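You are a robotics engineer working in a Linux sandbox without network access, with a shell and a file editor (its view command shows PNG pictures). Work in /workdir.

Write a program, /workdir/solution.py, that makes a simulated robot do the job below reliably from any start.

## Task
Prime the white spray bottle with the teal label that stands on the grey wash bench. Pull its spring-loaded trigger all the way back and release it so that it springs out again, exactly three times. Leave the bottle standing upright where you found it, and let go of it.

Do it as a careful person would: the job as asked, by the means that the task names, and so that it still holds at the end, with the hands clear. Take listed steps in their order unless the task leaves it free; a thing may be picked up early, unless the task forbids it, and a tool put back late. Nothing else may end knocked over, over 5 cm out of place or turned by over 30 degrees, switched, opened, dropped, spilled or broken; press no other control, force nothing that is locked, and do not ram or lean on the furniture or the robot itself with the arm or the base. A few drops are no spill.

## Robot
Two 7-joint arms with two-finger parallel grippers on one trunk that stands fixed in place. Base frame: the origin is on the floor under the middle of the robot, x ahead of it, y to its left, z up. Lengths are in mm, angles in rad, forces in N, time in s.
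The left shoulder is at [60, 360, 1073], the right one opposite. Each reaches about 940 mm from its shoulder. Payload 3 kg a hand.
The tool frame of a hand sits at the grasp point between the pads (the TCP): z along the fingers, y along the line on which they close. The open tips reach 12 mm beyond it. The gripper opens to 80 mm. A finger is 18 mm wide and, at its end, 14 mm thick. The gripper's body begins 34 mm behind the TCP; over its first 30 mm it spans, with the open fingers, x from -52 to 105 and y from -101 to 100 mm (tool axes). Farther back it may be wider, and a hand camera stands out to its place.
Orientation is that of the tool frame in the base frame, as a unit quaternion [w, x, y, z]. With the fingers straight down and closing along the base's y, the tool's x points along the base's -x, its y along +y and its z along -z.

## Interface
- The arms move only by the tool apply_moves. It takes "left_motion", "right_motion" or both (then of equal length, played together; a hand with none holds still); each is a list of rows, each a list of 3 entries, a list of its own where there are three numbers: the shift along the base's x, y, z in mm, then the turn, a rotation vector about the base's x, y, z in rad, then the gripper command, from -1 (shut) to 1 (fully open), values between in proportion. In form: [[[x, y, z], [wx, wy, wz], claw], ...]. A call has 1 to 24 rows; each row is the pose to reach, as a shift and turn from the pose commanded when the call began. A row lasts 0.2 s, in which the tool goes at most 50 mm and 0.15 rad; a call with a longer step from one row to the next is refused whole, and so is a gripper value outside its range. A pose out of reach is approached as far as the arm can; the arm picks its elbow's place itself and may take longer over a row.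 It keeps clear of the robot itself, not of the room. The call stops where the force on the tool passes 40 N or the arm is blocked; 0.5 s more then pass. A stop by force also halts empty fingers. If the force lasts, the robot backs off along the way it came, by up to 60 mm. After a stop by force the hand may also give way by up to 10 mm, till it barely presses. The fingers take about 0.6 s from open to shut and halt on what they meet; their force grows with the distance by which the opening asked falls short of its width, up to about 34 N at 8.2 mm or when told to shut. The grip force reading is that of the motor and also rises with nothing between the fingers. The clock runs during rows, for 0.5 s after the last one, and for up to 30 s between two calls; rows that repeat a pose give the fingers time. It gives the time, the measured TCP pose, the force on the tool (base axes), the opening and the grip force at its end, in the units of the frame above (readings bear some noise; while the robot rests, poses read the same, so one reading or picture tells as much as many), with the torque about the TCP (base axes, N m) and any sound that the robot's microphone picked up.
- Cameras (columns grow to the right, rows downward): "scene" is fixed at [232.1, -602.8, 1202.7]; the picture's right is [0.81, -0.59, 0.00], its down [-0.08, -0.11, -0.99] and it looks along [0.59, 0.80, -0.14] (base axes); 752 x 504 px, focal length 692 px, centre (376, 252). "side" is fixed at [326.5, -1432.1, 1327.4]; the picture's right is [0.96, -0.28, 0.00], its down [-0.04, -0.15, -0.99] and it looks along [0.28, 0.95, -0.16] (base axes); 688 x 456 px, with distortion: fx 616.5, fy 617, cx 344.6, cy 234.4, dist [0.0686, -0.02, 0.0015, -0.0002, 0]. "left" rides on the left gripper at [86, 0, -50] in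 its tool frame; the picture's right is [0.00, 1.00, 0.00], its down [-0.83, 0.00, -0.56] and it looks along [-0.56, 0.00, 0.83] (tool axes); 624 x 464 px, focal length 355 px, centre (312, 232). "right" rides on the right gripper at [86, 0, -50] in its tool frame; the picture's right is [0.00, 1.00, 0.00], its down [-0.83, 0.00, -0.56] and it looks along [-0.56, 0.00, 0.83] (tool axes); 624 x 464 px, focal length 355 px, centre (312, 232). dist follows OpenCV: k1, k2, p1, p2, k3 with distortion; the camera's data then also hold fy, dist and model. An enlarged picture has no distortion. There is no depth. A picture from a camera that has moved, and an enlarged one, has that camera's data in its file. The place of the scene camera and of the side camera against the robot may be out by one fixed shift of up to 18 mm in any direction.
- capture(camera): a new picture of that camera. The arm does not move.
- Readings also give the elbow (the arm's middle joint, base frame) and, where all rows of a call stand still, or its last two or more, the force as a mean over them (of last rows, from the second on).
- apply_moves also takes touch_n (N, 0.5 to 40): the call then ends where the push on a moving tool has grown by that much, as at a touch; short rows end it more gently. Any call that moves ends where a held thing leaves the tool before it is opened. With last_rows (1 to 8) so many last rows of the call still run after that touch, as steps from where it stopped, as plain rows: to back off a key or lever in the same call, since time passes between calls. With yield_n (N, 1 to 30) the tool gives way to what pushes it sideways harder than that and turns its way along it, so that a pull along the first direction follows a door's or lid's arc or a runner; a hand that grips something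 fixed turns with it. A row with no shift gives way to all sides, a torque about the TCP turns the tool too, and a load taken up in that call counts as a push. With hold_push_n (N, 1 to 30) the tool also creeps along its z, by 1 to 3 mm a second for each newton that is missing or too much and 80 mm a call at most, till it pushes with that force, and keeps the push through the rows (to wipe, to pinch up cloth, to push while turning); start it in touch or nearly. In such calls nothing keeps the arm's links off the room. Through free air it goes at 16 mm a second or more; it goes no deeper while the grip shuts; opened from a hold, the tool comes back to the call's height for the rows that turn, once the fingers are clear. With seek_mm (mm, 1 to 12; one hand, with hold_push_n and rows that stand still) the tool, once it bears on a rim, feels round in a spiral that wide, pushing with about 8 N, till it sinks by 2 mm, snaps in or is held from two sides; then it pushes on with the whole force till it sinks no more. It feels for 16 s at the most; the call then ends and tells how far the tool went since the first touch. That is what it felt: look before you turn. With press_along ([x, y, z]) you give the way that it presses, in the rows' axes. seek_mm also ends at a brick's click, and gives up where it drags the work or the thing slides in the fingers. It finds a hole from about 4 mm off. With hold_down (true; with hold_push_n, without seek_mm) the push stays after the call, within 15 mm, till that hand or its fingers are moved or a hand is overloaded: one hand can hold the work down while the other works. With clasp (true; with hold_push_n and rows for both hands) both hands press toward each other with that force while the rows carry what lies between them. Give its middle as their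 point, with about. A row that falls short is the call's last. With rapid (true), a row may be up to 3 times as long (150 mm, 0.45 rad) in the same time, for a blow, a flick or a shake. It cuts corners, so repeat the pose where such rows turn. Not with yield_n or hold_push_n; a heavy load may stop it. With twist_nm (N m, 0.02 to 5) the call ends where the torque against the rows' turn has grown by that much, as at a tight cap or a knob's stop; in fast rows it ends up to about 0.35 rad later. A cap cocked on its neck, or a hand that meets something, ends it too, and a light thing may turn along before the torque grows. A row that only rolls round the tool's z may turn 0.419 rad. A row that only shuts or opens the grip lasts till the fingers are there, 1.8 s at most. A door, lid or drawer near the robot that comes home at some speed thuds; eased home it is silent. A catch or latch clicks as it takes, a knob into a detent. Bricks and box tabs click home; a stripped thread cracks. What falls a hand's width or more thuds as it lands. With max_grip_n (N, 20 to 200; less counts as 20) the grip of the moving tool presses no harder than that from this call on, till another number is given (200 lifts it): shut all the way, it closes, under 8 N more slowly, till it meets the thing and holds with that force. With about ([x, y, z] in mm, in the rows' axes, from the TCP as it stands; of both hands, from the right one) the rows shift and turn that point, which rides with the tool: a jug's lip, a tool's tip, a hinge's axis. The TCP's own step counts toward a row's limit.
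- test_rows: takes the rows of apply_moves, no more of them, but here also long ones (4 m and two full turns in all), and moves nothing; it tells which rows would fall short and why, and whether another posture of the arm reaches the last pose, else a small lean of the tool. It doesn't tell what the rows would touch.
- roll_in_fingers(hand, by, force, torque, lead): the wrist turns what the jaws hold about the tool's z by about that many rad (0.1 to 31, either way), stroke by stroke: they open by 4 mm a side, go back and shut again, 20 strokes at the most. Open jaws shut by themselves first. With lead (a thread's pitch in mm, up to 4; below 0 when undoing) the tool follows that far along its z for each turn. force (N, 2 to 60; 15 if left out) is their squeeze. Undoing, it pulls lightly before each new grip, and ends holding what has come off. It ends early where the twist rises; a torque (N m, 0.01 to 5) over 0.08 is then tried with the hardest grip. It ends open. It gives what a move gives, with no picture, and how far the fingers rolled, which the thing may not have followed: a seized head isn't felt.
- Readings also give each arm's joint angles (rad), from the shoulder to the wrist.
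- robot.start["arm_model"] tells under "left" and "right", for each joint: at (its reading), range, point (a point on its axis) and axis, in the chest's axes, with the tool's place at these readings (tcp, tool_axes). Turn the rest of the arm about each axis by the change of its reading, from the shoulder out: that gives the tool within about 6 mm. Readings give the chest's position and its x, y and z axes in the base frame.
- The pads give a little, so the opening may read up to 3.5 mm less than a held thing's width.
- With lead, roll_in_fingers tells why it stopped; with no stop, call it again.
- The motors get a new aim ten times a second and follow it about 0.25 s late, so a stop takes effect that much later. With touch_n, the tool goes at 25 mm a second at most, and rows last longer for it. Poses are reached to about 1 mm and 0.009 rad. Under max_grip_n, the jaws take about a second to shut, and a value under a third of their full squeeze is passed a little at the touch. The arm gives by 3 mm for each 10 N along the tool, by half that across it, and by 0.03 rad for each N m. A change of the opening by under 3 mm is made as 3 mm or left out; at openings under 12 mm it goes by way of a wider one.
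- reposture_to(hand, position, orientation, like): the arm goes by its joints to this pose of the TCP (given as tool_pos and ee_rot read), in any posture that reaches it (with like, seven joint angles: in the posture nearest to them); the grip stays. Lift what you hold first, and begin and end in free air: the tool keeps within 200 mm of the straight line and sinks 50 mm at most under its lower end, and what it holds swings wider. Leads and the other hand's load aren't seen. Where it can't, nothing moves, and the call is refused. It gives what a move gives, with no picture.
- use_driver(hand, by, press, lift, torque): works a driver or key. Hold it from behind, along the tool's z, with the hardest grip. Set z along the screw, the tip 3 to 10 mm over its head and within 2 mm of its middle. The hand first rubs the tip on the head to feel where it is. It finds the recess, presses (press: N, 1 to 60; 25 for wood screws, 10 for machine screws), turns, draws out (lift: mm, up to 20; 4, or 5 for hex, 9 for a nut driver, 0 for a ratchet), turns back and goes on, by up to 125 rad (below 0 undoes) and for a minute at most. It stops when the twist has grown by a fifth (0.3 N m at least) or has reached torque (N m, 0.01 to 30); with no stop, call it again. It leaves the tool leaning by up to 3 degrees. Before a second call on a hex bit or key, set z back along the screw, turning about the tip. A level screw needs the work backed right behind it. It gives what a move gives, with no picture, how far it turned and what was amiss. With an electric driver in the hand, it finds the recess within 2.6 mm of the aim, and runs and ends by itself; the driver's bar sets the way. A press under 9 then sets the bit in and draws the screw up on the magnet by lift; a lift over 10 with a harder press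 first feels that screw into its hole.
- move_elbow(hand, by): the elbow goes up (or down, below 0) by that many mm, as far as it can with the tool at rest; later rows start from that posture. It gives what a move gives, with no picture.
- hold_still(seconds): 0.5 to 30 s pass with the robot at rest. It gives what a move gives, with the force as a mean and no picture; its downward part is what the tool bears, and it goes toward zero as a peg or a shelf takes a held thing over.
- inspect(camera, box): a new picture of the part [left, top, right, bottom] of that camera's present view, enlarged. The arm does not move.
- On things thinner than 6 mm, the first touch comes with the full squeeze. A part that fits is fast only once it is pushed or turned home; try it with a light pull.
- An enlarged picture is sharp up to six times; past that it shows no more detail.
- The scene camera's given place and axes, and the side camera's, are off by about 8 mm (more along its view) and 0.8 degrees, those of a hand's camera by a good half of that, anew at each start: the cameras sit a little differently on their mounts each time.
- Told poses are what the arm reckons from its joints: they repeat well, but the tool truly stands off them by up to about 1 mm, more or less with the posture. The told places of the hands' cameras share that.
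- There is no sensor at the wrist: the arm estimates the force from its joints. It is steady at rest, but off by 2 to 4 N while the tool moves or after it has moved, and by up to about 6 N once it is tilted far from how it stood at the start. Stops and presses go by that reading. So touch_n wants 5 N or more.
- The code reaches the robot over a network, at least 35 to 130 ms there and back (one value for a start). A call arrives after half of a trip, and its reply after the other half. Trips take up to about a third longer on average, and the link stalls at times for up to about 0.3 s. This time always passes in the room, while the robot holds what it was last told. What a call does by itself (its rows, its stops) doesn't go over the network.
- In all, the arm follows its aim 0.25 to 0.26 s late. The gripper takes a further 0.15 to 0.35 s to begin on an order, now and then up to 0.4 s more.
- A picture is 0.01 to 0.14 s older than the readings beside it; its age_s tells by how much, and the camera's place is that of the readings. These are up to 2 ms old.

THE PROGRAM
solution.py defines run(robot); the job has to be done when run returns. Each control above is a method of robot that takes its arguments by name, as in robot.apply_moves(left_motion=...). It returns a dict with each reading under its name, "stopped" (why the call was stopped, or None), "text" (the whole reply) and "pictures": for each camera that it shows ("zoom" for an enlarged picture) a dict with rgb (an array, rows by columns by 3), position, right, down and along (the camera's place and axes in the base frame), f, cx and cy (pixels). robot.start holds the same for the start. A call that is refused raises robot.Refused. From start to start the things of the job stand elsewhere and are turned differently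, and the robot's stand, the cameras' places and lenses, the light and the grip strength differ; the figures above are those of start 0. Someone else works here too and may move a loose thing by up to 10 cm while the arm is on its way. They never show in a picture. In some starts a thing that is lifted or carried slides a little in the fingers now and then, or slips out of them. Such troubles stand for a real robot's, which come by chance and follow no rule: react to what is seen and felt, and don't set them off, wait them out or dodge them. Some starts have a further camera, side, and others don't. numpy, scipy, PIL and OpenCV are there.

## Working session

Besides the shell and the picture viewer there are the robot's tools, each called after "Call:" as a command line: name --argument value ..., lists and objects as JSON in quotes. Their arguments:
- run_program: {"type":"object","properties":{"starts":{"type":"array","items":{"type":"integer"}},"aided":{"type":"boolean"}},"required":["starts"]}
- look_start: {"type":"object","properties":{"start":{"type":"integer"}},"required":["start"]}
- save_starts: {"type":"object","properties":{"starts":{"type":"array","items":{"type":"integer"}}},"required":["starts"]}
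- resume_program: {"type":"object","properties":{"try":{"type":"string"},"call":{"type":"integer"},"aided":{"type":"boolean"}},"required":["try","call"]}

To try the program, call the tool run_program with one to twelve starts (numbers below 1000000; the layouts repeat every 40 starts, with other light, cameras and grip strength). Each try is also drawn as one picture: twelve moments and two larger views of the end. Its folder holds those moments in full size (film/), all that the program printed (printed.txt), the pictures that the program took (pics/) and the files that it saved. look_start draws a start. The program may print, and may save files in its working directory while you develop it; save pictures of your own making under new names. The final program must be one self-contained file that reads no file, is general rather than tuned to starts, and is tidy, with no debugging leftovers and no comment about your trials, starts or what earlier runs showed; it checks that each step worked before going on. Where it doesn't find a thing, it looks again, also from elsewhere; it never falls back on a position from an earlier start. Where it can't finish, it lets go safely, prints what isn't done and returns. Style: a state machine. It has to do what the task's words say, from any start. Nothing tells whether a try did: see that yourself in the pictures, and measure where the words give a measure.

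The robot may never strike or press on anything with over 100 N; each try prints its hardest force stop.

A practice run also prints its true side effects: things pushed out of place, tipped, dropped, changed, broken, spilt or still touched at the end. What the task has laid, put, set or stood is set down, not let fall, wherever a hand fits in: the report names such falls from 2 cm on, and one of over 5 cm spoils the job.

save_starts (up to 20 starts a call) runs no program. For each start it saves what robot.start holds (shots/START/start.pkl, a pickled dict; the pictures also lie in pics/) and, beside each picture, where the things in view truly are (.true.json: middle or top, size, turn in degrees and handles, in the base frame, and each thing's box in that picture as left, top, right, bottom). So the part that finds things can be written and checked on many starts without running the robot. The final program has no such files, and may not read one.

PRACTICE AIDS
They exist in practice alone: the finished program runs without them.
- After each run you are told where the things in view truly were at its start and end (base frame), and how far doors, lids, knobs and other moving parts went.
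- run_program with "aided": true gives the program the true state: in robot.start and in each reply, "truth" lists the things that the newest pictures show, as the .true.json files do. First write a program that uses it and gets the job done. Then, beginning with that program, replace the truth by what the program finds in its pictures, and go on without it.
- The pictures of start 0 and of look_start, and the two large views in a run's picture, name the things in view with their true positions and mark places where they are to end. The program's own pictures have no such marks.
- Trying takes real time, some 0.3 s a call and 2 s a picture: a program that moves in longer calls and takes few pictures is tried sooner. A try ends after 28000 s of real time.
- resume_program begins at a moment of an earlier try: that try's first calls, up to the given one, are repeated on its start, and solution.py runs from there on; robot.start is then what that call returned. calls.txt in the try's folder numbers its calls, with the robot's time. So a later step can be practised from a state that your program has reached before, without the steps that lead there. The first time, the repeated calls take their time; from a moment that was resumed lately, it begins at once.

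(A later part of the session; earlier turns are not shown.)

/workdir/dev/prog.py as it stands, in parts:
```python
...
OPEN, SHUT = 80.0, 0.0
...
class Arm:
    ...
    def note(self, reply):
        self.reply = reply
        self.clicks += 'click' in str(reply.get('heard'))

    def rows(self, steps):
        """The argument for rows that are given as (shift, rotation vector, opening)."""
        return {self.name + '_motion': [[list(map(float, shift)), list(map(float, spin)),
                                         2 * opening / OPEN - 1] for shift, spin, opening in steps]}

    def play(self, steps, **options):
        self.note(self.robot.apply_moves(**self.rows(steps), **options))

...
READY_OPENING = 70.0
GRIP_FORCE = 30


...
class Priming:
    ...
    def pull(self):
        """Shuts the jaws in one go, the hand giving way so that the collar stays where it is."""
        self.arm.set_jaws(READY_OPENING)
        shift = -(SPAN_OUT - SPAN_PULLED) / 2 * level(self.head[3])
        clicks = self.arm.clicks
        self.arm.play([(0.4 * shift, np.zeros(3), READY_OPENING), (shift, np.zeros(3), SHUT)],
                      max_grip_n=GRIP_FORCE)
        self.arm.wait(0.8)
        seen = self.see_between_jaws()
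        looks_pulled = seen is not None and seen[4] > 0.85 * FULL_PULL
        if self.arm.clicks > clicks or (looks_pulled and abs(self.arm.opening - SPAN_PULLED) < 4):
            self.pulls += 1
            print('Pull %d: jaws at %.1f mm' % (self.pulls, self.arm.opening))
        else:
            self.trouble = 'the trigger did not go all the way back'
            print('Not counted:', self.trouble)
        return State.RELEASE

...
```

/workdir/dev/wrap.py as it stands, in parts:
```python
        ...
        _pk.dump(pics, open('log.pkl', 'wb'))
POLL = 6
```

Call:
run_program --starts '[43,46,47,48,49,52,53,55,56,57,59,61]' --aided true

```text
start 43: the program ran to its end; ended at 58 s after 117 calls; force stops 0; side effects: none; picture: runs/012_start43/film.png
truly, at the start (base frame, mm): spray bottle trigger middle [842.0, 6.0, 1085.0], turned to -0.0 degrees (shut 0.0, open 20.0); washing machine start button middle [578.0, 246.0, 760.0], slid to -0.0 (shut 0.0, open 2.0); washing machine power button middle [504.0, 320.0, 760.0], slid to -0.0 (shut 0.0, open 2.0); spray bottle middle [868.0, -19.0, 995.0], turned -45.0 degrees; washing machine program dial middle [389.0, 424.0, 776.0], turned to -0.0 degrees (shut 0.0, open 315.0)
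truly, at the end (base frame, mm): spray bottle trigger middle [838.0, 9.0, 1085.0], turned to -0.0 degrees (shut 0.0, open 20.0); spray bottle middle [864.0, -17.0, 995.0], turned -45.0 degrees; nail brush middle [1068.0, -7.0, 877.0], turned -35.0 degrees; washing machine program dial middle [389.0, 424.0, 776.0], turned to -0.0 degrees (shut 0.0, open 315.0); washing machine power button middle [504.0, 320.0, 760.0], slid to -0.0 (shut 0.0, open 2.0)
truly, parts that move: spray bottle trigger turns from 0 (shut) to 20 (open) degrees: -0 at the start, -0 to 20 on the way, -0 at the end; washing machine start button slides from 0 (shut) to 2 (open) mm: -0 at the start, -0 to -0 on the way, -0 at the end; washing machine power button slides from 0 (shut) to 2 (open) mm: -0 at the start, -0 to -0 on the way, -0 at the end; washing machine program dial turns from 0 (shut) to 315 (open) degrees: -0 at the start, -0 to -0 on the way, -0 at the end
Pull 1: jaws at 52.7 mm
Pull 2: jaws at 52.1 mm
Pull 3: jaws at 52.7 mm
Done: 3 pulls; the bottle stands free, 5 mm from where it stood.

start 46: the program ran to its end; ended at 55 s after 115 calls; force stops 0; side effects: none; picture: runs/012_start46/film.png
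truly, at the start (base frame, mm): spray bottle trigger middle [842.0, 77.0, 1085.0], turned to -0.0 degrees (shut 0.0, open 20.0); washing machine start button middle [578.0, 317.0, 760.0], slid to -0.0 (shut 0.0, open 2.0); washing machine power button middle [504.0, 391.0, 760.0], slid to -0.0 (shut 0.0, open 2.0); spray bottle middle [868.0, 51.0, 995.0], turned -45.0 degrees; washing machine program dial middle [389.0, 495.0, 776.0], turned to -0.0 degrees (shut 0.0, open 315.0)
truly, at the end (base frame, mm): spray bottle trigger middle [840.0, 78.0, 1085.0], turned to -0.0 degrees (shut 0.0, open 20.0); spray bottle middle [866.0, 52.0, 995.0], turned -44.0 degrees; nail brush middle [1068.0, 64.0, 877.0], turned -35.0 degrees; washing machine power button middle [504.0, 391.0, 760.0], slid to -0.0 (shut 0.0, open 2.0)
truly, parts that move: spray bottle trigger turns from 0 (shut) to 20 (open) degrees: -0 at the start, -0 to 20 on the way, -0 at the end; washing machine start button slides from 0 (shut) to 2 (open) mm: -0 at the start, -0 to -0 on the way, -0 at the end; washing machine power button slides from 0 (shut) to 2 (open) mm: -0 at the start, -0 to -0 on the way, -0 at the end; washing machine program dial turns from 0 (shut) to 315 (open) degrees: -0 at the start, -0 to -0 on the way, -0 at the end
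Pull 1: jaws at 52.9 mm
Pull 2: jaws at 52.8 mm
Pull 3: jaws at 52.5 mm
Done: 3 pulls; the bottle stands free, 2 mm from where it stood.

start 47: the program ran to its end; ended at 63 s after 121 calls; force stops 0; side effects: none; picture: runs/012_start47/film.png
truly, at the start (base frame, mm): spray bottle trigger middle [877.0, -29.0, 1085.0], turned to -0.0 degrees (shut 0.0, open 20.0); washing machine start button middle [614.0, 211.0, 760.0], slid to -0.0 (shut 0.0, open 2.0); washing machine power button middle [539.0, 285.0, 760.0], slid to -0.0 (shut 0.0, open 2.0); washing machine program dial middle [424.0, 389.0, 776.0], turned to -0.0 degrees (shut 0.0, open 315.0); hand towel middle [622.0, 580.0, 861.0], its own corners [[378.0, 525.0, 853.0], [385.0, 519.0, 859.0], [386.0, 514.0, 864.0], [394.0, 532.0, 870.0]], 26% lying open; spray bottle middle [903.0, -55.0, 995.0], turned -45.0 degrees
truly, at the end (base frame, mm): spray bottle trigger middle [872.0, -24.0, 1085.0], turned to -0.0 degrees (shut 0.0, open 20.0); spray bottle middle [898.0, -50.0, 995.0], turned -45.0 degrees; nail brush middle [1103.0, -42.0, 877.0], turned -35.0 degrees; washing machine program dial middle [424.0, 389.0, 776.0], turned to -0.0 degrees (shut 0.0, open 315.0); hand towel middle [622.0, 580.0, 861.0], its own corners [[378.0, 525.0, 853.0], [385.0, 519.0, 859.0], [386.0, 514.0, 864.0], [394.0, 532.0, 870.0]], 26% lying open
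truly, parts that move: spray bottle trigger turns from 0 (shut) to 20 (open) degrees: -0 at the start, -0 to 20 on the way, -0 at the end; washing machine start button slides from 0 (shut) to 2 (open) mm: -0 at the start, -0 to -0 on the way, -0 at the end; washing machine power button slides from 0 (shut) to 2 (open) mm: -0 at the start, -0 to -0 on the way, -0 at the end; washing machine program dial turns from 0 (shut) to 315 (open) degrees: -0 at the start, -0 to -0 on the way, -0 at the end
Pull 1: jaws at 52.8 mm
Pull 2: jaws at 52.5 mm
Pull 3: jaws at 52.8 mm
Done: 3 pulls; the bottle stands free, 7 mm from where it stood.

start 48: the program ran to its end; ended at 58 s after 117 calls; force stops 0; side effects: none; picture: runs/012_start48/film.png
truly, at the start (base frame, mm): spray bottle trigger middle [807.0, -29.0, 1085.0], turned to -0.0 degrees (shut 0.0, open 20.0); spray bottle middle [833.0, -55.0, 995.0], turned -45.0 degrees; washing machine start button middle [543.0, 211.0, 760.0], slid to -0.0 (shut 0.0, open 2.0); face cloth middle [961.0, 193.0, 869.0], its own corners [[976.0, 374.0, 863.0], [789.0, 180.0, 863.0], [972.0, 41.0, 863.0], [1124.0, 168.0, 863.0]], 73% lying open; washing machine power button middle [469.0, 285.0, 760.0], slid to -0.0 (shut 0.0, open 2.0)
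truly, at the end (base frame, mm): spray bottle trigger middle [803.0, -27.0, 1085.0], turned to -0.0 degrees (shut 0.0, open 20.0); spray bottle middle [829.0, -52.0, 995.0], turned -44.0 degrees; nail brush middle [1032.0, -42.0, 877.0], turned -35.0 degrees; hand towel middle [552.0, 580.0, 861.0], its own corners [[307.0, 525.0, 853.0], [314.0, 519.0, 859.0], [315.0, 514.0, 864.0], [323.0, 532.0, 870.0]], 26% lying open; washing machine power button middle [469.0, 285.0, 760.0], slid to -0.0 (shut 0.0, open 2.0)
truly, parts that move: spray bottle trigger turns from 0 (shut) to 20 (open) degrees: -0 at the start, -0 to 20 on the way, -0 at the end; washing machine start button slides from 0 (shut) to 2 (open) mm: -0 at the start, -0 to -0 on the way, -0 at the end; washing machine power button slides from 0 (shut) to 2 (open) mm: -0 at the start, -0 to -0 on the way, -0 at the end
Pull 1: jaws at 52.8 mm
Pull 2: jaws at 52.8 mm
Pull 3: jaws at 52.8 mm
Done: 3 pulls; the bottle stands free, 4 mm from where it stood.

start 49: the program ran to its end; ended at 64 s after 117 calls; force stops 0; side effects: none; picture: runs/012_start49/film.png
truly, at the start (base frame, mm): spray bottle trigger middle [842.0, 7.0, 1085.0], turned to -0.0 degrees (shut 0.0, open 20.0); washing machine start button middle [578.0, 246.0, 760.0], slid to -0.0 (shut 0.0, open 2.0); washing machine power button middle [504.0, 320.0, 760.0], slid to -0.0 (shut 0.0, open 2.0); spray bottle middle [868.0, -19.0, 995.0], turned -45.0 degrees; hand towel middle [587.0, 616.0, 861.0], its own corners [[342.0, 560.0, 853.0], [349.0, 554.0, 859.0], [350.0, 549.0, 864.0], [359.0, 567.0, 870.0]], 26% lying open; washing machine program dial middle [389.0, 424.0, 776.0], turned to -0.0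 degrees (shut 0.0, open 315.0)
truly, at the end (base frame, mm): spray bottle trigger middle [839.0, 9.0, 1085.0], turned to -0.0 degrees (shut 0.0, open 20.0); spray bottle middle [865.0, -17.0, 995.0], turned -45.0 degrees; nail brush middle [1068.0, -7.0, 877.0], turned -35.0 degrees; washing machine program dial middle [389.0, 424.0, 776.0], turned to -0.0 degrees (shut 0.0, open 315.0); washing machine power button middle [504.0, 320.0, 760.0], slid to -0.0 (shut 0.0, open 2.0)
truly, parts that move: spray bottle trigger turns from 0 (shut) to 20 (open) degrees: -0 at the start, -0 to 20 on the way, -0 at the end; washing machine start button slides from 0 (shut) to 2 (open) mm: -0 at the start, -0 to -0 on the way, -0 at the end; washing machine power button slides from 0 (shut) to 2 (open) mm: -0 at the start, -0 to -0 on the way, -0 at the end; washing machine program dial turns from 0 (shut) to 315 (open) degrees: -0 at the start, -0 to -0 on the way, -0 at the end
Pull 1: jaws at 52.7 mm
Pull 2: jaws at 52.7 mm
Pull 3: jaws at 52.7 mm
Done: 3 pulls; the bottle stands free, 5 mm from where it stood.

start 52: the program ran to its end; ended at 55 s after 117 calls; force stops 0; side effects: none; picture: runs/012_start52/film.png
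truly, at the start (base frame, mm): spray bottle trigger middle [842.0, 77.0, 1085.0], turned to -0.0 degrees (shut 0.0, open 20.0); spray bottle middle [868.0, 51.0, 995.0], turned -45.0 degrees; washing machine start button middle [578.0, 317.0, 760.0], slid to -0.0 (shut 0.0, open 2.0); washing machine power button middle [504.0, 391.0, 760.0], slid to -0.0 (shut 0.0, open 2.0)
truly, at the end (base frame, mm): spray bottle trigger middle [838.0, 75.0, 1085.0], turned to -0.0 degrees (shut 0.0, open 20.0); spray bottle middle [865.0, 50.0, 995.0], turned -43.0 degrees; nail brush middle [1068.0, 64.0, 877.0], turned -35.0 degrees; washing machine power button middle [504.0, 391.0, 760.0], slid to -0.0 (shut 0.0, open 2.0)
truly, parts that move: spray bottle trigger turns from 0 (shut) to 20 (open) degrees: -0 at the start, -0 to 20 on the way, -0 at the end; washing machine start button slides from 0 (shut) to 2 (open) mm: -0 at the start, -0 to -0 on the way, -0 at the end; washing machine power button slides from 0 (shut) to 2 (open) mm: -0 at the start, -0 to -0 on the way, -0 at the end
Pull 1: jaws at 52.9 mm
Pull 2: jaws at 52.9 mm
Pull 3: jaws at 52.9 mm
Done: 3 pulls; the bottle stands free, 3 mm from where it stood.

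start 53: the program ran to its end; ended at 54 s after 117 calls; force stops 0; side effects: none; picture: runs/012_start53/film.png
truly, at the start (base frame, mm): spray bottle trigger middle [877.0, -29.0, 1085.0], turned to -0.0 degrees (shut 0.0, open 20.0); spray bottle middle [903.0, -55.0, 995.0], turned -45.0 degrees; washing machine power button middle [539.0, 285.0, 760.0], slid to -0.0 (shut 0.0, open 2.0); washing machine start button middle [614.0, 211.0, 760.0], slid to -0.0 (shut 0.0, open 2.0); washing machine program dial middle [424.0, 389.0, 776.0], turned to -0.0 degrees (shut 0.0, open 315.0)
truly, at the end (base frame, mm): spray bottle trigger middle [875.0, -27.0, 1085.0], turned to -0.0 degrees (shut 0.0, open 20.0); spray bottle middle [901.0, -53.0, 995.0], turned -45.0 degrees; nail brush middle [1103.0, -42.0, 877.0], turned -35.0 degrees; washing machine program dial middle [424.0, 389.0, 776.0], turned to -0.0 degrees (shut 0.0, open 315.0); hand towel middle [622.0, 580.0, 861.0], its own corners [[378.0, 525.0, 853.0], [385.0, 519.0, 859.0], [386.0, 514.0, 864.0], [394.0, 532.0, 870.0]], 26% lying open
truly, parts that move: spray bottle trigger turns from 0 (shut) to 20 (open) degrees: -0 at the start, -0 to 20 on the way, -0 at the end; washing machine power button slides from 0 (shut) to 2 (open) mm: -0 at the start, -0 to -0 on the way, -0 at the end; washing machine start button slides from 0 (shut) to 2 (open) mm: -0 at the start, -0 to -0 on the way, -0 at the end; washing machine program dial turns from 0 (shut) to 315 (open) degrees: -0 at the start, -0 to -0 on the way, -0 at the end
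Pull 1: jaws at 52.7 mm
Pull 2: jaws at 52.7 mm
Pull 3: jaws at 52.7 mm
Done: 3 pulls; the bottle stands free, 3 mm from where it stood.

start 55: the program ran to its end; ended at 59 s after 115 calls; force stops 0; side effects: none; picture: runs/012_start55/film.png
truly, at the start (base frame, mm): spray bottle trigger middle [842.0, 7.0, 1085.0], turned to -0.0 degrees (shut 0.0, open 20.0); spray bottle middle [868.0, -19.0, 995.0], turned -45.0 degrees; washing machine start button middle [578.0, 246.0, 760.0], slid to -0.0 (shut 0.0, open 2.0); washing machine power button middle [504.0, 320.0, 760.0], slid to -0.0 (shut 0.0, open 2.0)
truly, at the end (base frame, mm): spray bottle trigger middle [841.0, 7.0, 1085.0], turned to -0.0 degrees (shut 0.0, open 20.0); spray bottle middle [867.0, -19.0, 995.0], turned -45.0 degrees; nail brush middle [1068.0, -7.0, 877.0], turned -35.0 degrees; washing machine program dial middle [389.0, 424.0, 776.0], turned to -0.0 degrees (shut 0.0, open 315.0); washing machine power button middle [504.0, 320.0, 760.0], slid to -0.0 (shut 0.0, open 2.0)
truly, parts that move: spray bottle trigger turns from 0 (shut) to 20 (open) degrees: -0 at the start, -0 to 20 on the way, -0 at the end; washing machine start button slides from 0 (shut) to 2 (open) mm: -0 at the start, -0 to -0 on the way, -0 at the end; washing machine power button slides from 0 (shut) to 2 (open) mm: -0 at the start, -0 to -0 on the way, -0 at the end; washing machine program dial turns from 0 (shut) to 315 (open) degrees: -0 at the start, -0 to -0 on the way, -0 at the end
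Pull 1: jaws at 52.8 mm
Pull 2: jaws at 52.8 mm
Pull 3: jaws at 52.8 mm
Done: 3 pulls; the bottle stands free, 0 mm from where it stood.

start 56: the program ran to its end; ended at 51 s after 115 calls; force stops 0; side effects: none; picture: runs/012_start56/film.png
truly, at the start (base frame, mm): spray bottle trigger middle [842.0, 6.0, 1085.0], turned to -0.0 degrees (shut 0.0, open 20.0); washing machine start button middle [578.0, 246.0, 760.0], slid to -0.0 (shut 0.0, open 2.0); washing machine power button middle [504.0, 320.0, 760.0], slid to -0.0 (shut 0.0, open 2.0); spray bottle middle [868.0, -19.0, 995.0], turned -45.0 degrees
truly, at the end (base frame, mm): spray bottle trigger middle [840.0, 8.0, 1085.0], turned to -0.0 degrees (shut 0.0, open 20.0); spray bottle middle [866.0, -18.0, 995.0], turned -45.0 degrees; nail brush middle [1068.0, -7.0, 877.0], turned -35.0 degrees; washing machine program dial middle [389.0, 424.0, 776.0], turned to -0.0 degrees (shut 0.0, open 315.0); washing machine power button middle [504.0, 320.0, 760.0], slid to -0.0 (shut 0.0, open 2.0)
truly, parts that move: spray bottle trigger turns from 0 (shut) to 20 (open) degrees: -0 at the start, -0 to 20 on the way, -0 at the end; washing machine start button slides from 0 (shut) to 2 (open) mm: -0 at the start, -0 to -0 on the way, -0 at the end; washing machine power button slides from 0 (shut) to 2 (open) mm: -0 at the start, -0 to -0 on the way, -0 at the end; washing machine program dial turns from 0 (shut) to 315 (open) degrees: -0 at the start, -0 to -0 on the way, -0 at the end
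Pull 1: jaws at 52.8 mm
Pull 2: jaws at 52.6 mm
Pull 3: jaws at 52.6 mm
Done: 3 pulls; the bottle stands free, 3 mm from where it stood.

start 57: the program ran to its end; ended at 56 s after 117 calls; force stops 0; side effects: none; picture: runs/012_start57/film.png
truly, at the start (base frame, mm): spray bottle trigger middle [807.0, -29.0, 1085.0], turned to -0.0 degrees (shut 0.0, open 20.0); washing machine start button middle [543.0, 211.0, 760.0], slid to -0.0 (shut 0.0, open 2.0); washing machine power button middle [469.0, 285.0, 760.0], slid to -0.0 (shut 0.0, open 2.0)
truly, at the end (base frame, mm): spray bottle trigger middle [803.0, -26.0, 1085.0], turned to -0.0 degrees (shut 0.0, open 20.0); spray bottle middle [828.0, -52.0, 995.0], turned -45.0 degrees; nail brush middle [1032.0, -42.0, 877.0], turned -35.0 degrees; hand towel middle [552.0, 580.0, 861.0], its own corners [[307.0, 525.0, 853.0], [314.0, 519.0, 859.0], [315.0, 514.0, 864.0], [323.0, 532.0, 870.0]], 26% lying open; washing machine program dial middle [353.0, 389.0, 776.0], turned to -0.0 degrees (shut 0.0, open 315.0); washing machine power button middle [469.0, 285.0, 760.0], slid to -0.0 (shut 0.0, open 2.0)
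truly, parts that move: spray bottle trigger turns from 0 (shut) to 20 (open) degrees: -0 at the start, -0 to 20 on the way, -0 at the end; washing machine start button slides from 0 (shut) to 2 (open) mm: -0 at the start, -0 to -0 on the way, -0 at the end; washing machine power button slides from 0 (shut) to 2 (open) mm: -0 at the start, -0 to -0 on the way, -0 at the end; washing machine program dial turns from 0 (shut) to 315 (open) degrees: -0 at the start, -0 to -0 on the way, -0 at the end
Pull 1: jaws at 52.7 mm
Pull 2: jaws at 52.7 mm
Pull 3: jaws at 52.4 mm
Done: 3 pulls; the bottle stands free, 5 mm from where it stood.

start 59: the program ran to its end; ended at 52 s after 117 calls; force stops 0; side effects: none; picture: runs/012_start59/film.png
truly, at the start (base frame, mm): spray bottle trigger middle [807.0, 42.0, 1085.0], turned to -0.0 degrees (shut 0.0, open 20.0); washing machine start button middle [543.0, 281.0, 760.0], slid to -0.0 (shut 0.0, open 2.0); spray bottle middle [833.0, 16.0, 995.0], turned -45.0 degrees; washing machine power button middle [469.0, 356.0, 760.0], slid to -0.0 (shut 0.0, open 2.0)
truly, at the end (base frame, mm): spray bottle trigger middle [804.0, 44.0, 1085.0], turned to -0.0 degrees (shut 0.0, open 20.0); spray bottle middle [830.0, 18.0, 995.0], turned -45.0 degrees; nail brush middle [1032.0, 28.0, 877.0], turned -35.0 degrees; washing machine power button middle [469.0, 356.0, 760.0], slid to -0.0 (shut 0.0, open 2.0); washing machine program dial middle [353.0, 459.0, 776.0], turned to -0.0 degrees (shut 0.0, open 315.0)
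truly, parts that move: spray bottle trigger turns from 0 (shut) to 20 (open) degrees: -0 at the start, -0 to 20 on the way, -0 at the end; washing machine start button slides from 0 (shut) to 2 (open) mm: -0 at the start, -0 to -0 on the way, -0 at the end; washing machine power button slides from 0 (shut) to 2 (open) mm: -0 at the start, -0 to -0 on the way, -0 at the end; washing machine program dial turns from 0 (shut) to 315 (open) degrees: -0 at the start, -0 to -0 on the way, -0 at the end
Pull 1: jaws at 52.7 mm
Pull 2: jaws at 52.7 mm
Pull 3: jaws at 52.7 mm
Done: 3 pulls; the bottle stands free, 3 mm from where it stood.

start 61: the program ran to its end; ended at 56 s after 115 calls; force stops 0; side effects: none; picture: runs/012_start61/film.png
truly, at the start (base frame, mm): spray bottle trigger middle [807.0, -29.0, 1085.0], turned to -0.0 degrees (shut 0.0, open 20.0); washing machine start button middle [543.0, 211.0, 760.0], slid to -0.0 (shut 0.0, open 2.0); washing machine power button middle [469.0, 285.0, 760.0], slid to -0.0 (shut 0.0, open 2.0); spray bottle middle [833.0, -55.0, 995.0], turned -45.0 degrees; hand towel middle [552.0, 580.0, 861.0], its own corners [[307.0, 525.0, 853.0], [314.0, 519.0, 859.0], [315.0, 514.0, 864.0], [323.0, 532.0, 870.0]], 26% lying open; face cloth middle [961.0, 193.0, 869.0], its own corners [[976.0, 374.0, 863.0], [789.0, 181.0, 863.0], [972.0, 41.0, 863.0], [1124.0, 168.0, 863.0]], 73% lying open; washing machine program dial middle [353.0, 389.0, 776.0], turned to -0.0 degrees (shut 0.0, open 315.0)
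truly, at the end (base frame, mm): spray bottle trigger middle [804.0, -27.0, 1085.0], turned to -0.0 degrees (shut 0.0, open 20.0); spray bottle middle [830.0, -53.0, 995.0], turned -45.0 degrees; nail brush middle [1032.0, -42.0, 877.0], turned -35.0 degrees; hand towel middle [552.0, 580.0, 861.0], its own corners [[307.0, 525.0, 853.0], [314.0, 519.0, 859.0], [315.0, 514.0, 864.0], [323.0, 532.0, 870.0]], 26% lying open; washing machine program dial middle [353.0, 389.0, 776.0], turned to -0.0 degrees (shut 0.0, open 315.0); washing machine power button middle [469.0, 285.0, 760.0], slid to -0.0 (shut 0.0, open 2.0)
truly, parts that move: spray bottle trigger turns from 0 (shut) to 20 (open) degrees: -0 at the start, -0 to 20 on the way, -0 at the end; washing machine start button slides from 0 (shut) to 2 (open) mm: -0 at the start, -0 to -0 on the way, -0 at the end; washing machine power button slides from 0 (shut) to 2 (open) mm: -0 at the start, -0 to -0 on the way, -0 at the end; washing machine program dial turns from 0 (shut) to 315 (open) degrees: -0 at the start, -0 to -0 on the way, -0 at the end
Pull 1: jaws at 52.8 mm
Pull 2: jaws at 52.5 mm
Pull 3: jaws at 52.8 mm
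Done: 3 pulls; the bottle stands free, 2 mm from where it stood.
```

```bash
cd /workdir; for d in runs/012*; do echo $d $(grep -c click $d/out.txt) $(grep MOUNT $d/out.txt | tail -1) $(grep -o 'ov0\.[0-9]*' $d/out.txt | sort | head -1); done; for d in runs/012_start47 runs/012_start43 runs/012_start55; do grep -A100 -m1 PULL $d/out.txt | grep -E 'poll|click|PULL|RELEASE' | cut -c1-140; done; grep -h poll runs/012*/out.txt | tr ' ' '\n' | cut -d/ -f1 | sort -n | uniq -c
```

```text
runs/012_start43 3 MOUNT [-1. 2.9 10.6 -0. -0.1 -0.1] ov0.73
runs/012_start46 3 MOUNT [ 1.5 0.8 -1.4 -0. 0.1 0.1] ov0.77
runs/012_start47 3 MOUNT [-1.4 -1.8 -2.4 0. -0.1 -0.3] ov0.76
runs/012_start48 3 MOUNT [-2.3 2.1 0.3 -0.1 -0.1 0.1] ov0.78
runs/012_start49 3 MOUNT [-7.8 -3.1 6. 0.1 -0.3 -0. ] ov0.72
runs/012_start52 3 MOUNT [ -0.8 5.7 -10.5 -0.2 -0. -0. ] ov0.66
runs/012_start53 3 MOUNT [ 4.9 2.4 8.8 -0. 0.2 0.1] ov0.72
runs/012_start55 3 MOUNT [-3.7 2.3 0.8 -0.1 -0.2 0. ] ov0.77
runs/012_start56 3 MOUNT [ 2.2 -2. 1.4 0.1 0.2 0.4] ov0.71
runs/012_start57 3 MOUNT [-2.7 3.4 -1.1 -0.1 -0.2 -0.4] ov0.75
runs/012_start59 3 MOUNT [ 1.6 2.5 2.6 -0.1 0. -0.2] ov0.81
runs/012_start61 3 MOUNT [ 3.8 -0. 1.4 0. 0.2 0.5] ov0.73
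PULL
     poll 0/0 0/0 0/0 0/0 0/0 0/0
  apply_moves  t23.5 [898.2, -49.4, 1070.5] w52.8 g25 F [1.7, -0.9, 0.5] click  | -0.7 0.7 1.0 y0.0 a20.0 tilt 1 
     poll 20/-1 20/-1 20/-1 20/-1 20/-1 20/-1
RELEASE
     poll 0/2 0/2 0/2 0/2 0/2 0/2
     poll 0/2 0/2 0/2 0/2 0/2 0/2
PULL
     poll 0/2 0/2 0/2 0/2 0/2 0/2
  apply_moves  t37.3 [897.3, -47.4, 1070.1] w52.5 g26 F [2.4, -0.7, -1.4] click  | 1.4 0.2 1.0 y0.4 a20.0 tilt 0 
     poll 20/1 20/1 20/1 20/1 20/1 20/1
RELEASE
     poll 0/5 0/5 0/5 0/5 0/5 0/5
     poll 0/5 0/5 0/5 0/5 0/5 0/5
PULL
     poll 0/5 0/5 0/5 0/5 0/5 0/5
  apply_moves  t49.5 [895.5, -46.4, 1071.1] w52.8 g26 F [2.2, -1.1, 2.5] click  | 2.8 0.2 1.0 y0.4 a20.0 tilt 1 
     poll 20/3 20/3 20/3 20/3 20/3 20/3
RELEASE
     poll 0/7 0/7 0/7 0/7 0/7 0/7
     poll 0/7 0/7 0/7 0/7 0/7 0/7
PULL
     poll 0/0 0/0 0/0 0/0 0/0 0/0
  apply_moves  t21.8 [862.6, -15.3, 1069.6] w52.7 g29 F [-2.9, 2.5, -1.3] click  | -1.4 0.0 1.0 y0.0 a20.0 tilt 1 
     poll 20/-1 20/-1 20/-1 20/-1 20/-1 20/-1
RELEASE
     poll 0/1 0/1 0/1 0/1 0/1 0/1
     poll 0/1 0/1 0/1 0/1 0/1 0/1
PULL
     poll 0/1 0/1 0/1 0/1 0/1 0/1
  apply_moves  t32.6 [863.3, -15.3, 1069.2] w52.1 g28 F [-3.7, 1.8, -1.0] click  | -2.1 -0.5 2.0 y0.4 a20.0 tilt 1 
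     poll 20/-2 20/-2 20/-2 20/-2 20/-2 20/-2
RELEASE
     poll 0/3 0/3 0/3 0/3 0/3 0/3
     poll 0/4 0/4 0/4 0/4 0/4 0/4
PULL
     poll 0/4 0/4 0/4 0/4 0/4 0/4
  apply_moves  t45.5 [859.5, -11.3, 1069.9] w52.7 g28 F [-3.7, 2.6, -0.2] click  | 3.5 -0.5 0.0 y0.4 a20.0 tilt 0 
     poll 20/4 20/4 20/4 20/4 20/4 20/4
RELEASE
     poll 0/4 0/4 0/4 0/4 0/4 0/4
     poll 0/4 0/4 0/4 0/4 0/4 0/4
PULL
     poll 0/0 0/0 0/0 0/0 0/0 0/0
  apply_moves  t23.4 [863.7, -13.5, 1070.5] w52.8 g27 F [1.5, 2.7, 1.6] click  | -1.4 -1.4 0.0 y0.0 a20.0 tilt 0 
     poll 20/-1 20/-1 20/-1 20/-1 20/-1 20/-1
RELEASE
     poll 0/0 0/0 0/0 0/0 0/0 0/0
     poll 0/0 0/0 0/0 0/0 0/0 0/0
PULL
     poll 0/0 0/0 0/0 0/0 0/0 0/0
  apply_moves  t35.0 [863.1, -13.0, 1069.9] w52.8 g26 F [-0.9, 3.3, 1.6] click  | -0.7 -0.5 0.0 y0.4 a20.0 tilt 0 
     poll 20/0 20/0 20/-1 20/-1 20/0 20/0
RELEASE
     poll 0/0 0/0 0/0 0/0 0/0 0/0
     poll 0/0 0/0 0/0 0/0 0/0 0/0
PULL
     poll 0/0 0/0 0/0 0/0 0/0 0/0
  apply_moves  t46.4 [863.1, -13.4, 1070.1] w52.8 g26 F [1.7, 2.0, 1.0] click  | -0.7 -0.5 0.0 y0.4 a20.0 tilt 0 
     poll 20/-1 20/-1 20/-1 20/-1 20/-1 20/-1
RELEASE
     poll 0/1 0/1 0/1 0/1 0/1 0/1
     poll 0/1 0/1 0/1 0/1 0/1 0/1
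    720 
    648 0
    144 poll
    216 20
```

```bash
cd /workdir; python3 - <<'EOF'
s=open('dev/prog.py').read()
s=s.replace("""(shift, np.zeros(3), SHUT)],
                      max_grip_n=GRIP_FORCE)""","""(shift, np.zeros(3), SHUT)])""").replace("GRIP_FORCE = 30\n","")
s=s.replace("""    def play(self, steps, **options):
        self.note(self.robot.apply_moves(**self.rows(steps), **options))""","""    def play(self, steps):
        self.note(self.robot.apply_moves(**self.rows(steps)))""")
open('dev/prog.py','w').write(s)
EOF
sed -i 's/^POLL = 6/POLL = 0/' dev/wrap.py; cat dev/prog.py dev/wrap.py > solution.py; python3 -c "import solution"
```

```text
(no output)
```

Call:
run_program --starts '[102,103,104,105,106,107,109,110,111,112,113,114]'

```text
start 102: the program ran to its end; ended at 52 s after 43 calls; force stops 0; side effects: none; picture: runs/013_start102/film.png
truly, at the start (base frame, mm): spray bottle trigger middle [807.0, -29.0, 1085.0], turned to -0.0 degrees (shut 0.0, open 20.0); spray bottle middle [833.0, -55.0, 995.0], turned -45.0 degrees; washing machine start button middle [543.0, 211.0, 760.0], slid to -0.0 (shut 0.0, open 2.0); washing machine power button middle [469.0, 285.0, 760.0], slid to -0.0 (shut 0.0, open 2.0)
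truly, at the end (base frame, mm): spray bottle trigger middle [804.0, -27.0, 1085.0], turned to -0.0 degrees (shut 0.0, open 20.0); spray bottle middle [830.0, -53.0, 995.0], turned -45.0 degrees; nail brush middle [1032.0, -42.0, 877.0], turned -35.0 degrees; hand towel middle [552.0, 580.0, 861.0], its own corners [[307.0, 525.0, 853.0], [314.0, 519.0, 859.0], [315.0, 514.0, 864.0], [323.0, 532.0, 870.0]], 26% lying open; washing machine program dial middle [353.0, 389.0, 776.0], turned to -0.0 degrees (shut 0.0, open 315.0); washing machine power button middle [469.0, 285.0, 760.0], slid to -0.0 (shut 0.0, open 2.0)
truly, parts that move: spray bottle trigger turns from 0 (shut) to 20 (open) degrees: -0 at the start, -0 to 20 on the way, -0 at the end; washing machine start button slides from 0 (shut) to 2 (open) mm: -0 at the start, -0 to -0 on the way, -0 at the end; washing machine power button slides from 0 (shut) to 2 (open) mm: -0 at the start, -0 to -0 on the way, -0 at the end; washing machine program dial turns from 0 (shut) to 315 (open) degrees: -0 at the start, -0 to -0 on the way, -0 at the end
Pull 1: jaws at 52.9 mm
Pull 2: jaws at 53.0 mm
Pull 3: jaws at 53.0 mm
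Done: 3 pulls; the bottle stands free, 2 mm from where it stood.

start 103: the program ran to its end; ended at 53 s after 45 calls; force stops 0; side effects: none; picture: runs/013_start103/film.png
truly, at the start (base frame, mm): spray bottle trigger middle [807.0, 42.0, 1085.0], turned to -0.0 degrees (shut 0.0, open 20.0); washing machine start button middle [543.0, 281.0, 760.0], slid to -0.0 (shut 0.0, open 2.0); spray bottle middle [833.0, 16.0, 995.0], turned -45.0 degrees; washing machine power button middle [469.0, 355.0, 760.0], slid to -0.0 (shut 0.0, open 2.0)
truly, at the end (base frame, mm): spray bottle trigger middle [802.0, 45.0, 1085.0], turned to -0.0 degrees (shut 0.0, open 20.0); spray bottle middle [828.0, 19.0, 995.0], turned -45.0 degrees; nail brush middle [1032.0, 28.0, 877.0], turned -35.0 degrees; washing machine power button middle [469.0, 355.0, 760.0], slid to -0.0 (shut 0.0, open 2.0)
truly, parts that move: spray bottle trigger turns from 0 (shut) to 20 (open) degrees: -0 at the start, -0 to 20 on the way, -0 at the end; washing machine start button slides from 0 (shut) to 2 (open) mm: -0 at the start, -0 to -0 on the way, -0 at the end; washing machine power button slides from 0 (shut) to 2 (open) mm: -0 at the start, -0 to -0 on the way, -0 at the end
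Pull 1: jaws at 52.8 mm
Pull 2: jaws at 52.8 mm
Pull 3: jaws at 52.8 mm
Done: 3 pulls; the bottle stands free, 6 mm from where it stood.

start 104: the program ran to its end; ended at 51 s after 45 calls; force stops 0; side effects: none; picture: runs/013_start104/film.png
truly, at the start (base frame, mm): spray bottle trigger middle [842.0, 6.0, 1085.0], turned to -0.0 degrees (shut 0.0, open 20.0); washing machine start button middle [578.0, 246.0, 760.0], slid to -0.0 (shut 0.0, open 2.0); washing machine power button middle [504.0, 320.0, 760.0], slid to -0.0 (shut 0.0, open 2.0); hand towel middle [587.0, 615.0, 861.0], its own corners [[343.0, 560.0, 853.0], [349.0, 554.0, 859.0], [351.0, 549.0, 864.0], [359.0, 567.0, 870.0]], 26% lying open; spray bottle middle [868.0, -19.0, 995.0], turned -45.0 degrees; washing machine program dial middle [389.0, 424.0, 776.0], turned to -0.0 degrees (shut 0.0, open 315.0)
truly, at the end (base frame, mm): spray bottle trigger middle [840.0, 7.0, 1085.0], turned to -0.0 degrees (shut 0.0, open 20.0); spray bottle middle [866.0, -18.0, 995.0], turned -45.0 degrees; nail brush middle [1068.0, -7.0, 877.0], turned -35.0 degrees; washing machine program dial middle [389.0, 424.0, 776.0], turned to -0.0 degrees (shut 0.0, open 315.0); washing machine power button middle [504.0, 320.0, 760.0], slid to -0.0 (shut 0.0, open 2.0)
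truly, parts that move: spray bottle trigger turns from 0 (shut) to 20 (open) degrees: -0 at the start, -0 to 20 on the way, -0 at the end; washing machine start button slides from 0 (shut) to 2 (open) mm: -0 at the start, -0 to -0 on the way, -0 at the end; washing machine power button slides from 0 (shut) to 2 (open) mm: -0 at the start, -0 to -0 on the way, -0 at the end; washing machine program dial turns from 0 (shut) to 315 (open) degrees: -0 at the start, -0 to -0 on the way, -0 at the end
Pull 1: jaws at 52.7 mm
Pull 2: jaws at 52.7 mm
Pull 3: jaws at 52.7 mm
Done: 3 pulls; the bottle stands free, 1 mm from where it stood.

start 105: the program ran to its end; ended at 52 s after 45 calls; force stops 0; side effects: none; picture: runs/013_start105/film.png
truly, at the start (base frame, mm): spray bottle trigger middle [807.0, -29.0, 1085.0], turned to -0.0 degrees (shut 0.0, open 20.0); washing machine start button middle [543.0, 211.0, 760.0], slid to -0.0 (shut 0.0, open 2.0); spray bottle middle [833.0, -55.0, 995.0], turned -45.0 degrees; washing machine power button middle [469.0, 285.0, 760.0], slid to -0.0 (shut 0.0, open 2.0)
truly, at the end (base frame, mm): spray bottle trigger middle [803.0, -27.0, 1085.0], turned to -0.0 degrees (shut 0.0, open 20.0); spray bottle middle [829.0, -53.0, 995.0], turned -45.0 degrees; nail brush middle [1032.0, -42.0, 877.0], turned -35.0 degrees; hand towel middle [552.0, 580.0, 861.0], its own corners [[307.0, 525.0, 853.0], [314.0, 519.0, 859.0], [315.0, 514.0, 864.0], [323.0, 532.0, 870.0]], 26% lying open; washing machine program dial middle [353.0, 389.0, 776.0], turned to -0.0 degrees (shut 0.0, open 315.0); washing machine power button middle [469.0, 285.0, 760.0], slid to -0.0 (shut 0.0, open 2.0)
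truly, parts that move: spray bottle trigger turns from 0 (shut) to 20 (open) degrees: -0 at the start, -0 to 20 on the way, -0 at the end; washing machine start button slides from 0 (shut) to 2 (open) mm: -0 at the start, -0 to -0 on the way, -0 at the end; washing machine power button slides from 0 (shut) to 2 (open) mm: -0 at the start, -0 to -0 on the way, -0 at the end; washing machine program dial turns from 0 (shut) to 315 (open) degrees: -0 at the start, -0 to -0 on the way, -0 at the end
Pull 1: jaws at 52.9 mm
Pull 2: jaws at 52.7 mm
Pull 3: jaws at 52.5 mm
Done: 3 pulls; the bottle stands free, 4 mm from where it stood.

start 106: the program ran to its end; ended at 58 s after 47 calls; force stops 0; side effects: none; picture: runs/013_start106/film.png
truly, at the start (base frame, mm): spray bottle trigger middle [807.0, 42.0, 1085.0], turned to -0.0 degrees (shut 0.0, open 20.0); washing machine start button middle [543.0, 281.0, 760.0], slid to -0.0 (shut 0.0, open 2.0); washing machine power button middle [469.0, 355.0, 760.0], slid to -0.0 (shut 0.0, open 2.0); spray bottle middle [833.0, 16.0, 995.0], turned -45.0 degrees
truly, at the end (base frame, mm): spray bottle trigger middle [801.0, 46.0, 1085.0], turned to -0.0 degrees (shut 0.0, open 20.0); spray bottle middle [827.0, 20.0, 995.0], turned -45.0 degrees; nail brush middle [1032.0, 28.0, 877.0], turned -35.0 degrees; washing machine power button middle [469.0, 355.0, 760.0], slid to -0.0 (shut 0.0, open 2.0); washing machine program dial middle [353.0, 459.0, 776.0], turned to -0.0 degrees (shut 0.0, open 315.0)
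truly, parts that move: spray bottle trigger turns from 0 (shut) to 20 (open) degrees: -0 at the start, -0 to 20 on the way, -0 at the end; washing machine start button slides from 0 (shut) to 2 (open) mm: -0 at the start, -0 to -0 on the way, -0 at the end; washing machine power button slides from 0 (shut) to 2 (open) mm: -0 at the start, -0 to -0 on the way, -0 at the end; washing machine program dial turns from 0 (shut) to 315 (open) degrees: -0 at the start, -0 to -0 on the way, -0 at the end
Pull 1: jaws at 51.8 mm
Pull 2: jaws at 52.6 mm
Pull 3: jaws at 52.3 mm
Done: 3 pulls; the bottle stands free, 7 mm from where it stood.

start 107: the program ran to its end; ended at 53 s after 47 calls; force stops 0; side effects: none; picture: runs/013_start107/film.png
truly, at the start (base frame, mm): spray bottle trigger middle [807.0, -29.0, 1085.0], turned to -0.0 degrees (shut 0.0, open 20.0); washing machine start button middle [543.0, 211.0, 760.0], slid to -0.0 (shut 0.0, open 2.0); washing machine power button middle [469.0, 285.0, 760.0], slid to -0.0 (shut 0.0, open 2.0); hand towel middle [552.0, 580.0, 861.0], its own corners [[307.0, 525.0, 853.0], [314.0, 519.0, 859.0], [315.0, 514.0, 864.0], [323.0, 532.0, 870.0]], 26% lying open
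truly, at the end (base frame, mm): spray bottle trigger middle [801.0, -26.0, 1085.0], turned to -0.0 degrees (shut 0.0, open 20.0); spray bottle middle [827.0, -51.0, 995.0], turned -45.0 degrees; nail brush middle [1032.0, -42.0, 877.0], turned -35.0 degrees; hand towel middle [552.0, 580.0, 861.0], its own corners [[307.0, 525.0, 853.0], [314.0, 519.0, 859.0], [315.0, 514.0, 864.0], [323.0, 532.0, 870.0]], 26% lying open; washing machine program dial middle [353.0, 389.0, 776.0], turned to -0.0 degrees (shut 0.0, open 315.0); washing machine power button middle [469.0, 285.0, 760.0], slid to -0.0 (shut 0.0, open 2.0)
truly, parts that move: spray bottle trigger turns from 0 (shut) to 20 (open) degrees: -0 at the start, -0 to 20 on the way, -0 at the end; washing machine start button slides from 0 (shut) to 2 (open) mm: -0 at the start, -0 to -0 on the way, -0 at the end; washing machine power button slides from 0 (shut) to 2 (open) mm: -0 at the start, -0 to -0 on the way, -0 at the end; washing machine program dial turns from 0 (shut) to 315 (open) degrees: -0 at the start, -0 to -0 on the way, -0 at the end
Pull 1: jaws at 52.9 mm
Pull 2: jaws at 52.7 mm
Pull 3: jaws at 52.7 mm
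Done: 3 pulls; the bottle stands free, 8 mm from where it stood.

start 109: the program ran to its end; ended at 57 s after 45 calls; force stops 0; side effects: none; picture: runs/013_start109/film.png
truly, at the start (base frame, mm): spray bottle trigger middle [877.0, -29.0, 1085.0], turned to -0.0 degrees (shut 0.0, open 20.0); spray bottle middle [903.0, -55.0, 995.0], turned -45.0 degrees; washing machine start button middle [614.0, 211.0, 760.0], slid to -0.0 (shut 0.0, open 2.0); washing machine power button middle [539.0, 285.0, 760.0], slid to -0.0 (shut 0.0, open 2.0)
truly, at the end (base frame, mm): spray bottle trigger middle [876.0, -39.0, 1085.0], turned to -0.0 degrees (shut 0.0, open 20.0); spray bottle middle [904.0, -63.0, 995.0], turned -41.0 degrees; nail brush middle [1103.0, -42.0, 877.0], turned -35.0 degrees; washing machine program dial middle [424.0, 389.0, 776.0], turned to -0.0 degrees (shut 0.0, open 315.0); hand towel middle [622.0, 580.0, 861.0], its own corners [[378.0, 525.0, 853.0], [385.0, 519.0, 859.0], [386.0, 514.0, 864.0], [394.0, 532.0, 870.0]], 26% lying open
truly, parts that move: spray bottle trigger turns from 0 (shut) to 20 (open) degrees: -0 at the start, -0 to 20 on the way, -0 at the end; washing machine start button slides from 0 (shut) to 2 (open) mm: -0 at the start, -0 to -0 on the way, -0 at the end; washing machine power button slides from 0 (shut) to 2 (open) mm: -0 at the start, -0 to -0 on the way, -0 at the end; washing machine program dial turns from 0 (shut) to 315 (open) degrees: -0 at the start, -0 to -0 on the way, -0 at the end
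Pull 1: jaws at 52.8 mm
Pull 2: jaws at 52.7 mm
Pull 3: jaws at 52.9 mm
Done: 3 pulls; the bottle stands free, 9 mm from where it stood.

start 110: the program ran to its end; ended at 52 s after 45 calls; force stops 0; side effects: none; picture: runs/013_start110/film.png
truly, at the start (base frame, mm): spray bottle trigger middle [877.0, -29.0, 1085.0], turned to -0.0 degrees (shut 0.0, open 20.0); washing machine start button middle [614.0, 211.0, 760.0], slid to -0.0 (shut 0.0, open 2.0); spray bottle middle [903.0, -55.0, 995.0], turned -45.0 degrees; washing machine power button middle [539.0, 285.0, 760.0], slid to -0.0 (shut 0.0, open 2.0); face cloth middle [1031.0, 193.0, 869.0], its own corners [[1046.0, 374.0, 863.0], [860.0, 181.0, 863.0], [1042.0, 41.0, 863.0], [1194.0, 168.0, 863.0]], 73% lying open
truly, at the end (base frame, mm): spray bottle trigger middle [874.0, -29.0, 1085.0], turned to -0.0 degrees (shut 0.0, open 20.0); spray bottle middle [901.0, -54.0, 995.0], turned -44.0 degrees; nail brush middle [1103.0, -42.0, 877.0], turned -35.0 degrees; washing machine program dial middle [424.0, 389.0, 776.0], turned to -0.0 degrees (shut 0.0, open 315.0); hand towel middle [622.0, 580.0, 861.0], its own corners [[378.0, 525.0, 853.0], [385.0, 519.0, 859.0], [386.0, 514.0, 864.0], [394.0, 532.0, 870.0]], 26% lying open
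truly, parts that move: spray bottle trigger turns from 0 (shut) to 20 (open) degrees: -0 at the start, -0 to 20 on the way, -0 at the end; washing machine start button slides from 0 (shut) to 2 (open) mm: -0 at the start, -0 to -0 on the way, -0 at the end; washing machine power button slides from 0 (shut) to 2 (open) mm: -0 at the start, -0 to -0 on the way, -0 at the end; washing machine program dial turns from 0 (shut) to 315 (open) degrees: -0 at the start, -0 to -0 on the way, -0 at the end
Pull 1: jaws at 52.9 mm
Pull 2: jaws at 52.8 mm
Pull 3: jaws at 52.6 mm
Done: 3 pulls; the bottle stands free, 3 mm from where it stood.

start 111: the program ran to its end; ended at 56 s after 49 calls; force stops 0; side effects: none; picture: runs/013_start111/film.png
truly, at the start (base frame, mm): spray bottle trigger middle [842.0, 6.0, 1085.0], turned to -0.0 degrees (shut 0.0, open 20.0); washing machine start button middle [578.0, 246.0, 760.0], slid to -0.0 (shut 0.0, open 2.0); washing machine power button middle [504.0, 320.0, 760.0], slid to -0.0 (shut 0.0, open 2.0); washing machine program dial middle [389.0, 424.0, 776.0], turned to -0.0 degrees (shut 0.0, open 315.0); spray bottle middle [868.0, -19.0, 995.0], turned -45.0 degrees
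truly, at the end (base frame, mm): spray bottle trigger middle [834.0, 12.0, 1085.0], turned to -0.0 degrees (shut 0.0, open 20.0); spray bottle middle [860.0, -13.0, 995.0], turned -45.0 degrees; nail brush middle [1068.0, -7.0, 877.0], turned -35.0 degrees; washing machine program dial middle [389.0, 424.0, 776.0], turned to -0.0 degrees (shut 0.0, open 315.0); washing machine power button middle [504.0, 320.0, 760.0], slid to -0.0 (shut 0.0, open 2.0)
truly, parts that move: spray bottle trigger turns from 0 (shut) to 20 (open) degrees: -0 at the start, -0 to 20 on the way, -0 at the end; washing machine start button slides from 0 (shut) to 2 (open) mm: -0 at the start, -0 to -0 on the way, -0 at the end; washing machine power button slides from 0 (shut) to 2 (open) mm: -0 at the start, -0 to -0 on the way, -0 at the end; washing machine program dial turns from 0 (shut) to 315 (open) degrees: -0 at the start, -0 to -0 on the way, -0 at the end
Pull 1: jaws at 52.4 mm
Pull 2: jaws at 51.9 mm
Pull 3: jaws at 52.5 mm
Done: 3 pulls; the bottle stands free, 10 mm from where it stood.

start 112: the program ran to its end; ended at 58 s after 49 calls; force stops 0; side effects: none; picture: runs/013_start112/film.png
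truly, at the start (base frame, mm): spray bottle trigger middle [807.0, 42.0, 1085.0], turned to -0.0 degrees (shut 0.0, open 20.0); washing machine start button middle [543.0, 281.0, 760.0], slid to -0.0 (shut 0.0, open 2.0); washing machine power button middle [469.0, 356.0, 760.0], slid to -0.0 (shut 0.0, open 2.0); spray bottle middle [833.0, 16.0, 995.0], turned -45.0 degrees; washing machine program dial middle [353.0, 459.0, 776.0], turned to -0.0 degrees (shut 0.0, open 315.0)
truly, at the end (base frame, mm): spray bottle trigger middle [789.0, 59.0, 1085.0], turned to -0.0 degrees (shut 0.0, open 20.0); spray bottle middle [816.0, 34.0, 995.0], turned -44.0 degrees; nail brush middle [1032.0, 28.0, 877.0], turned -35.0 degrees; washing machine power button middle [469.0, 356.0, 760.0], slid to -0.0 (shut 0.0, open 2.0); washing machine program dial middle [353.0, 459.0, 776.0], turned to -0.0 degrees (shut 0.0, open 315.0)
truly, parts that move: spray bottle trigger turns from 0 (shut) to 20 (open) degrees: -0 at the start, -0 to 20 on the way, -0 at the end; washing machine start button slides from 0 (shut) to 2 (open) mm: -0 at the start, -0 to -0 on the way, -0 at the end; washing machine power button slides from 0 (shut) to 2 (open) mm: -0 at the start, -0 to -0 on the way, -0 at the end; washing machine program dial turns from 0 (shut) to 315 (open) degrees: -0 at the start, -0 to -0 on the way, -0 at the end
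Pull 1: jaws at 52.2 mm
Pull 2: jaws at 50.2 mm
Pull 3: jaws at 52.8 mm
Done: 3 pulls; the bottle stands free, 25 mm from where it stood.

start 113: the program ran to its end; ended at 49 s after 43 calls; force stops 0; side effects: none; picture: runs/013_start113/film.png
truly, at the start (base frame, mm): spray bottle trigger middle [842.0, -64.0, 1085.0], turned to -0.0 degrees (shut 0.0, open 20.0); washing machine power button middle [504.0, 249.0, 760.0], slid to -0.0 (shut 0.0, open 2.0); washing machine start button middle [578.0, 175.0, 760.0], slid to -0.0 (shut 0.0, open 2.0); washing machine program dial middle [389.0, 353.0, 776.0], turned to -0.0 degrees (shut 0.0, open 315.0)
truly, at the end (base frame, mm): spray bottle trigger middle [841.0, -64.0, 1085.0], turned to -0.0 degrees (shut 0.0, open 20.0); spray bottle middle [867.0, -90.0, 995.0], turned -45.0 degrees; nail brush middle [1068.0, -78.0, 877.0], turned -35.0 degrees; hand towel middle [587.0, 545.0, 861.0], its own corners [[343.0, 489.0, 853.0], [349.0, 484.0, 859.0], [351.0, 479.0, 864.0], [359.0, 496.0, 870.0]], 26% lying open; washing machine program dial middle [389.0, 353.0, 776.0], turned to -0.0 degrees (shut 0.0, open 315.0)
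truly, parts that move: spray bottle trigger turns from 0 (shut) to 20 (open) degrees: -0 at the start, -0 to 20 on the way, -0 at the end; washing machine power button slides from 0 (shut) to 2 (open) mm: -0 at the start, -0 to -0 on the way, -0 at the end; washing machine start button slides from 0 (shut) to 2 (open) mm: -0 at the start, -0 to -0 on the way, -0 at the end; washing machine program dial turns from 0 (shut) to 315 (open) degrees: -0 at the start, -0 to -0 on the way, -0 at the end
Pull 1: jaws at 52.7 mm
Pull 2: jaws at 52.7 mm
Pull 3: jaws at 52.7 mm
Done: 3 pulls; the bottle stands free, 1 mm from where it stood.

start 114: the program ran to its end; ended at 52 s after 45 calls; force stops 0; side effects: none; picture: runs/013_start114/film.png
truly, at the start (base frame, mm): spray bottle trigger middle [877.0, -29.0, 1085.0], turned to -0.0 degrees (shut 0.0, open 20.0); washing machine power button middle [539.0, 285.0, 760.0], slid to -0.0 (shut 0.0, open 2.0); washing machine start button middle [614.0, 211.0, 760.0], slid to -0.0 (shut 0.0, open 2.0); spray bottle middle [903.0, -55.0, 995.0], turned -45.0 degrees; washing machine program dial middle [424.0, 389.0, 776.0], turned to -0.0 degrees (shut 0.0, open 315.0)
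truly, at the end (base frame, mm): spray bottle trigger middle [876.0, -34.0, 1085.0], turned to -0.0 degrees (shut 0.0, open 20.0); spray bottle middle [903.0, -59.0, 995.0], turned -42.0 degrees; nail brush middle [1103.0, -42.0, 877.0], turned -35.0 degrees; hand towel middle [622.0, 580.0, 861.0], its own corners [[378.0, 525.0, 853.0], [385.0, 519.0, 859.0], [386.0, 514.0, 864.0], [394.0, 532.0, 870.0]], 26% lying open
truly, parts that move: spray bottle trigger turns from 0 (shut) to 20 (open) degrees: -0 at the start, -0 to 20 on the way, -0 at the end; washing machine power button slides from 0 (shut) to 2 (open) mm: -0 at the start, -0 to -0 on the way, -0 at the end; washing machine start button slides from 0 (shut) to 2 (open) mm: -0 at the start, -0 to -0 on the way, -0 at the end; washing machine program dial turns from 0 (shut) to 315 (open) degrees: -0 at the start, -0 to -0 on the way, -0 at the end
Pull 1: jaws at 52.8 mm
Pull 2: jaws at 52.8 mm
Pull 3: jaws at 52.8 mm
Done: 3 pulls; the bottle stands free, 4 mm from where it stood.
```

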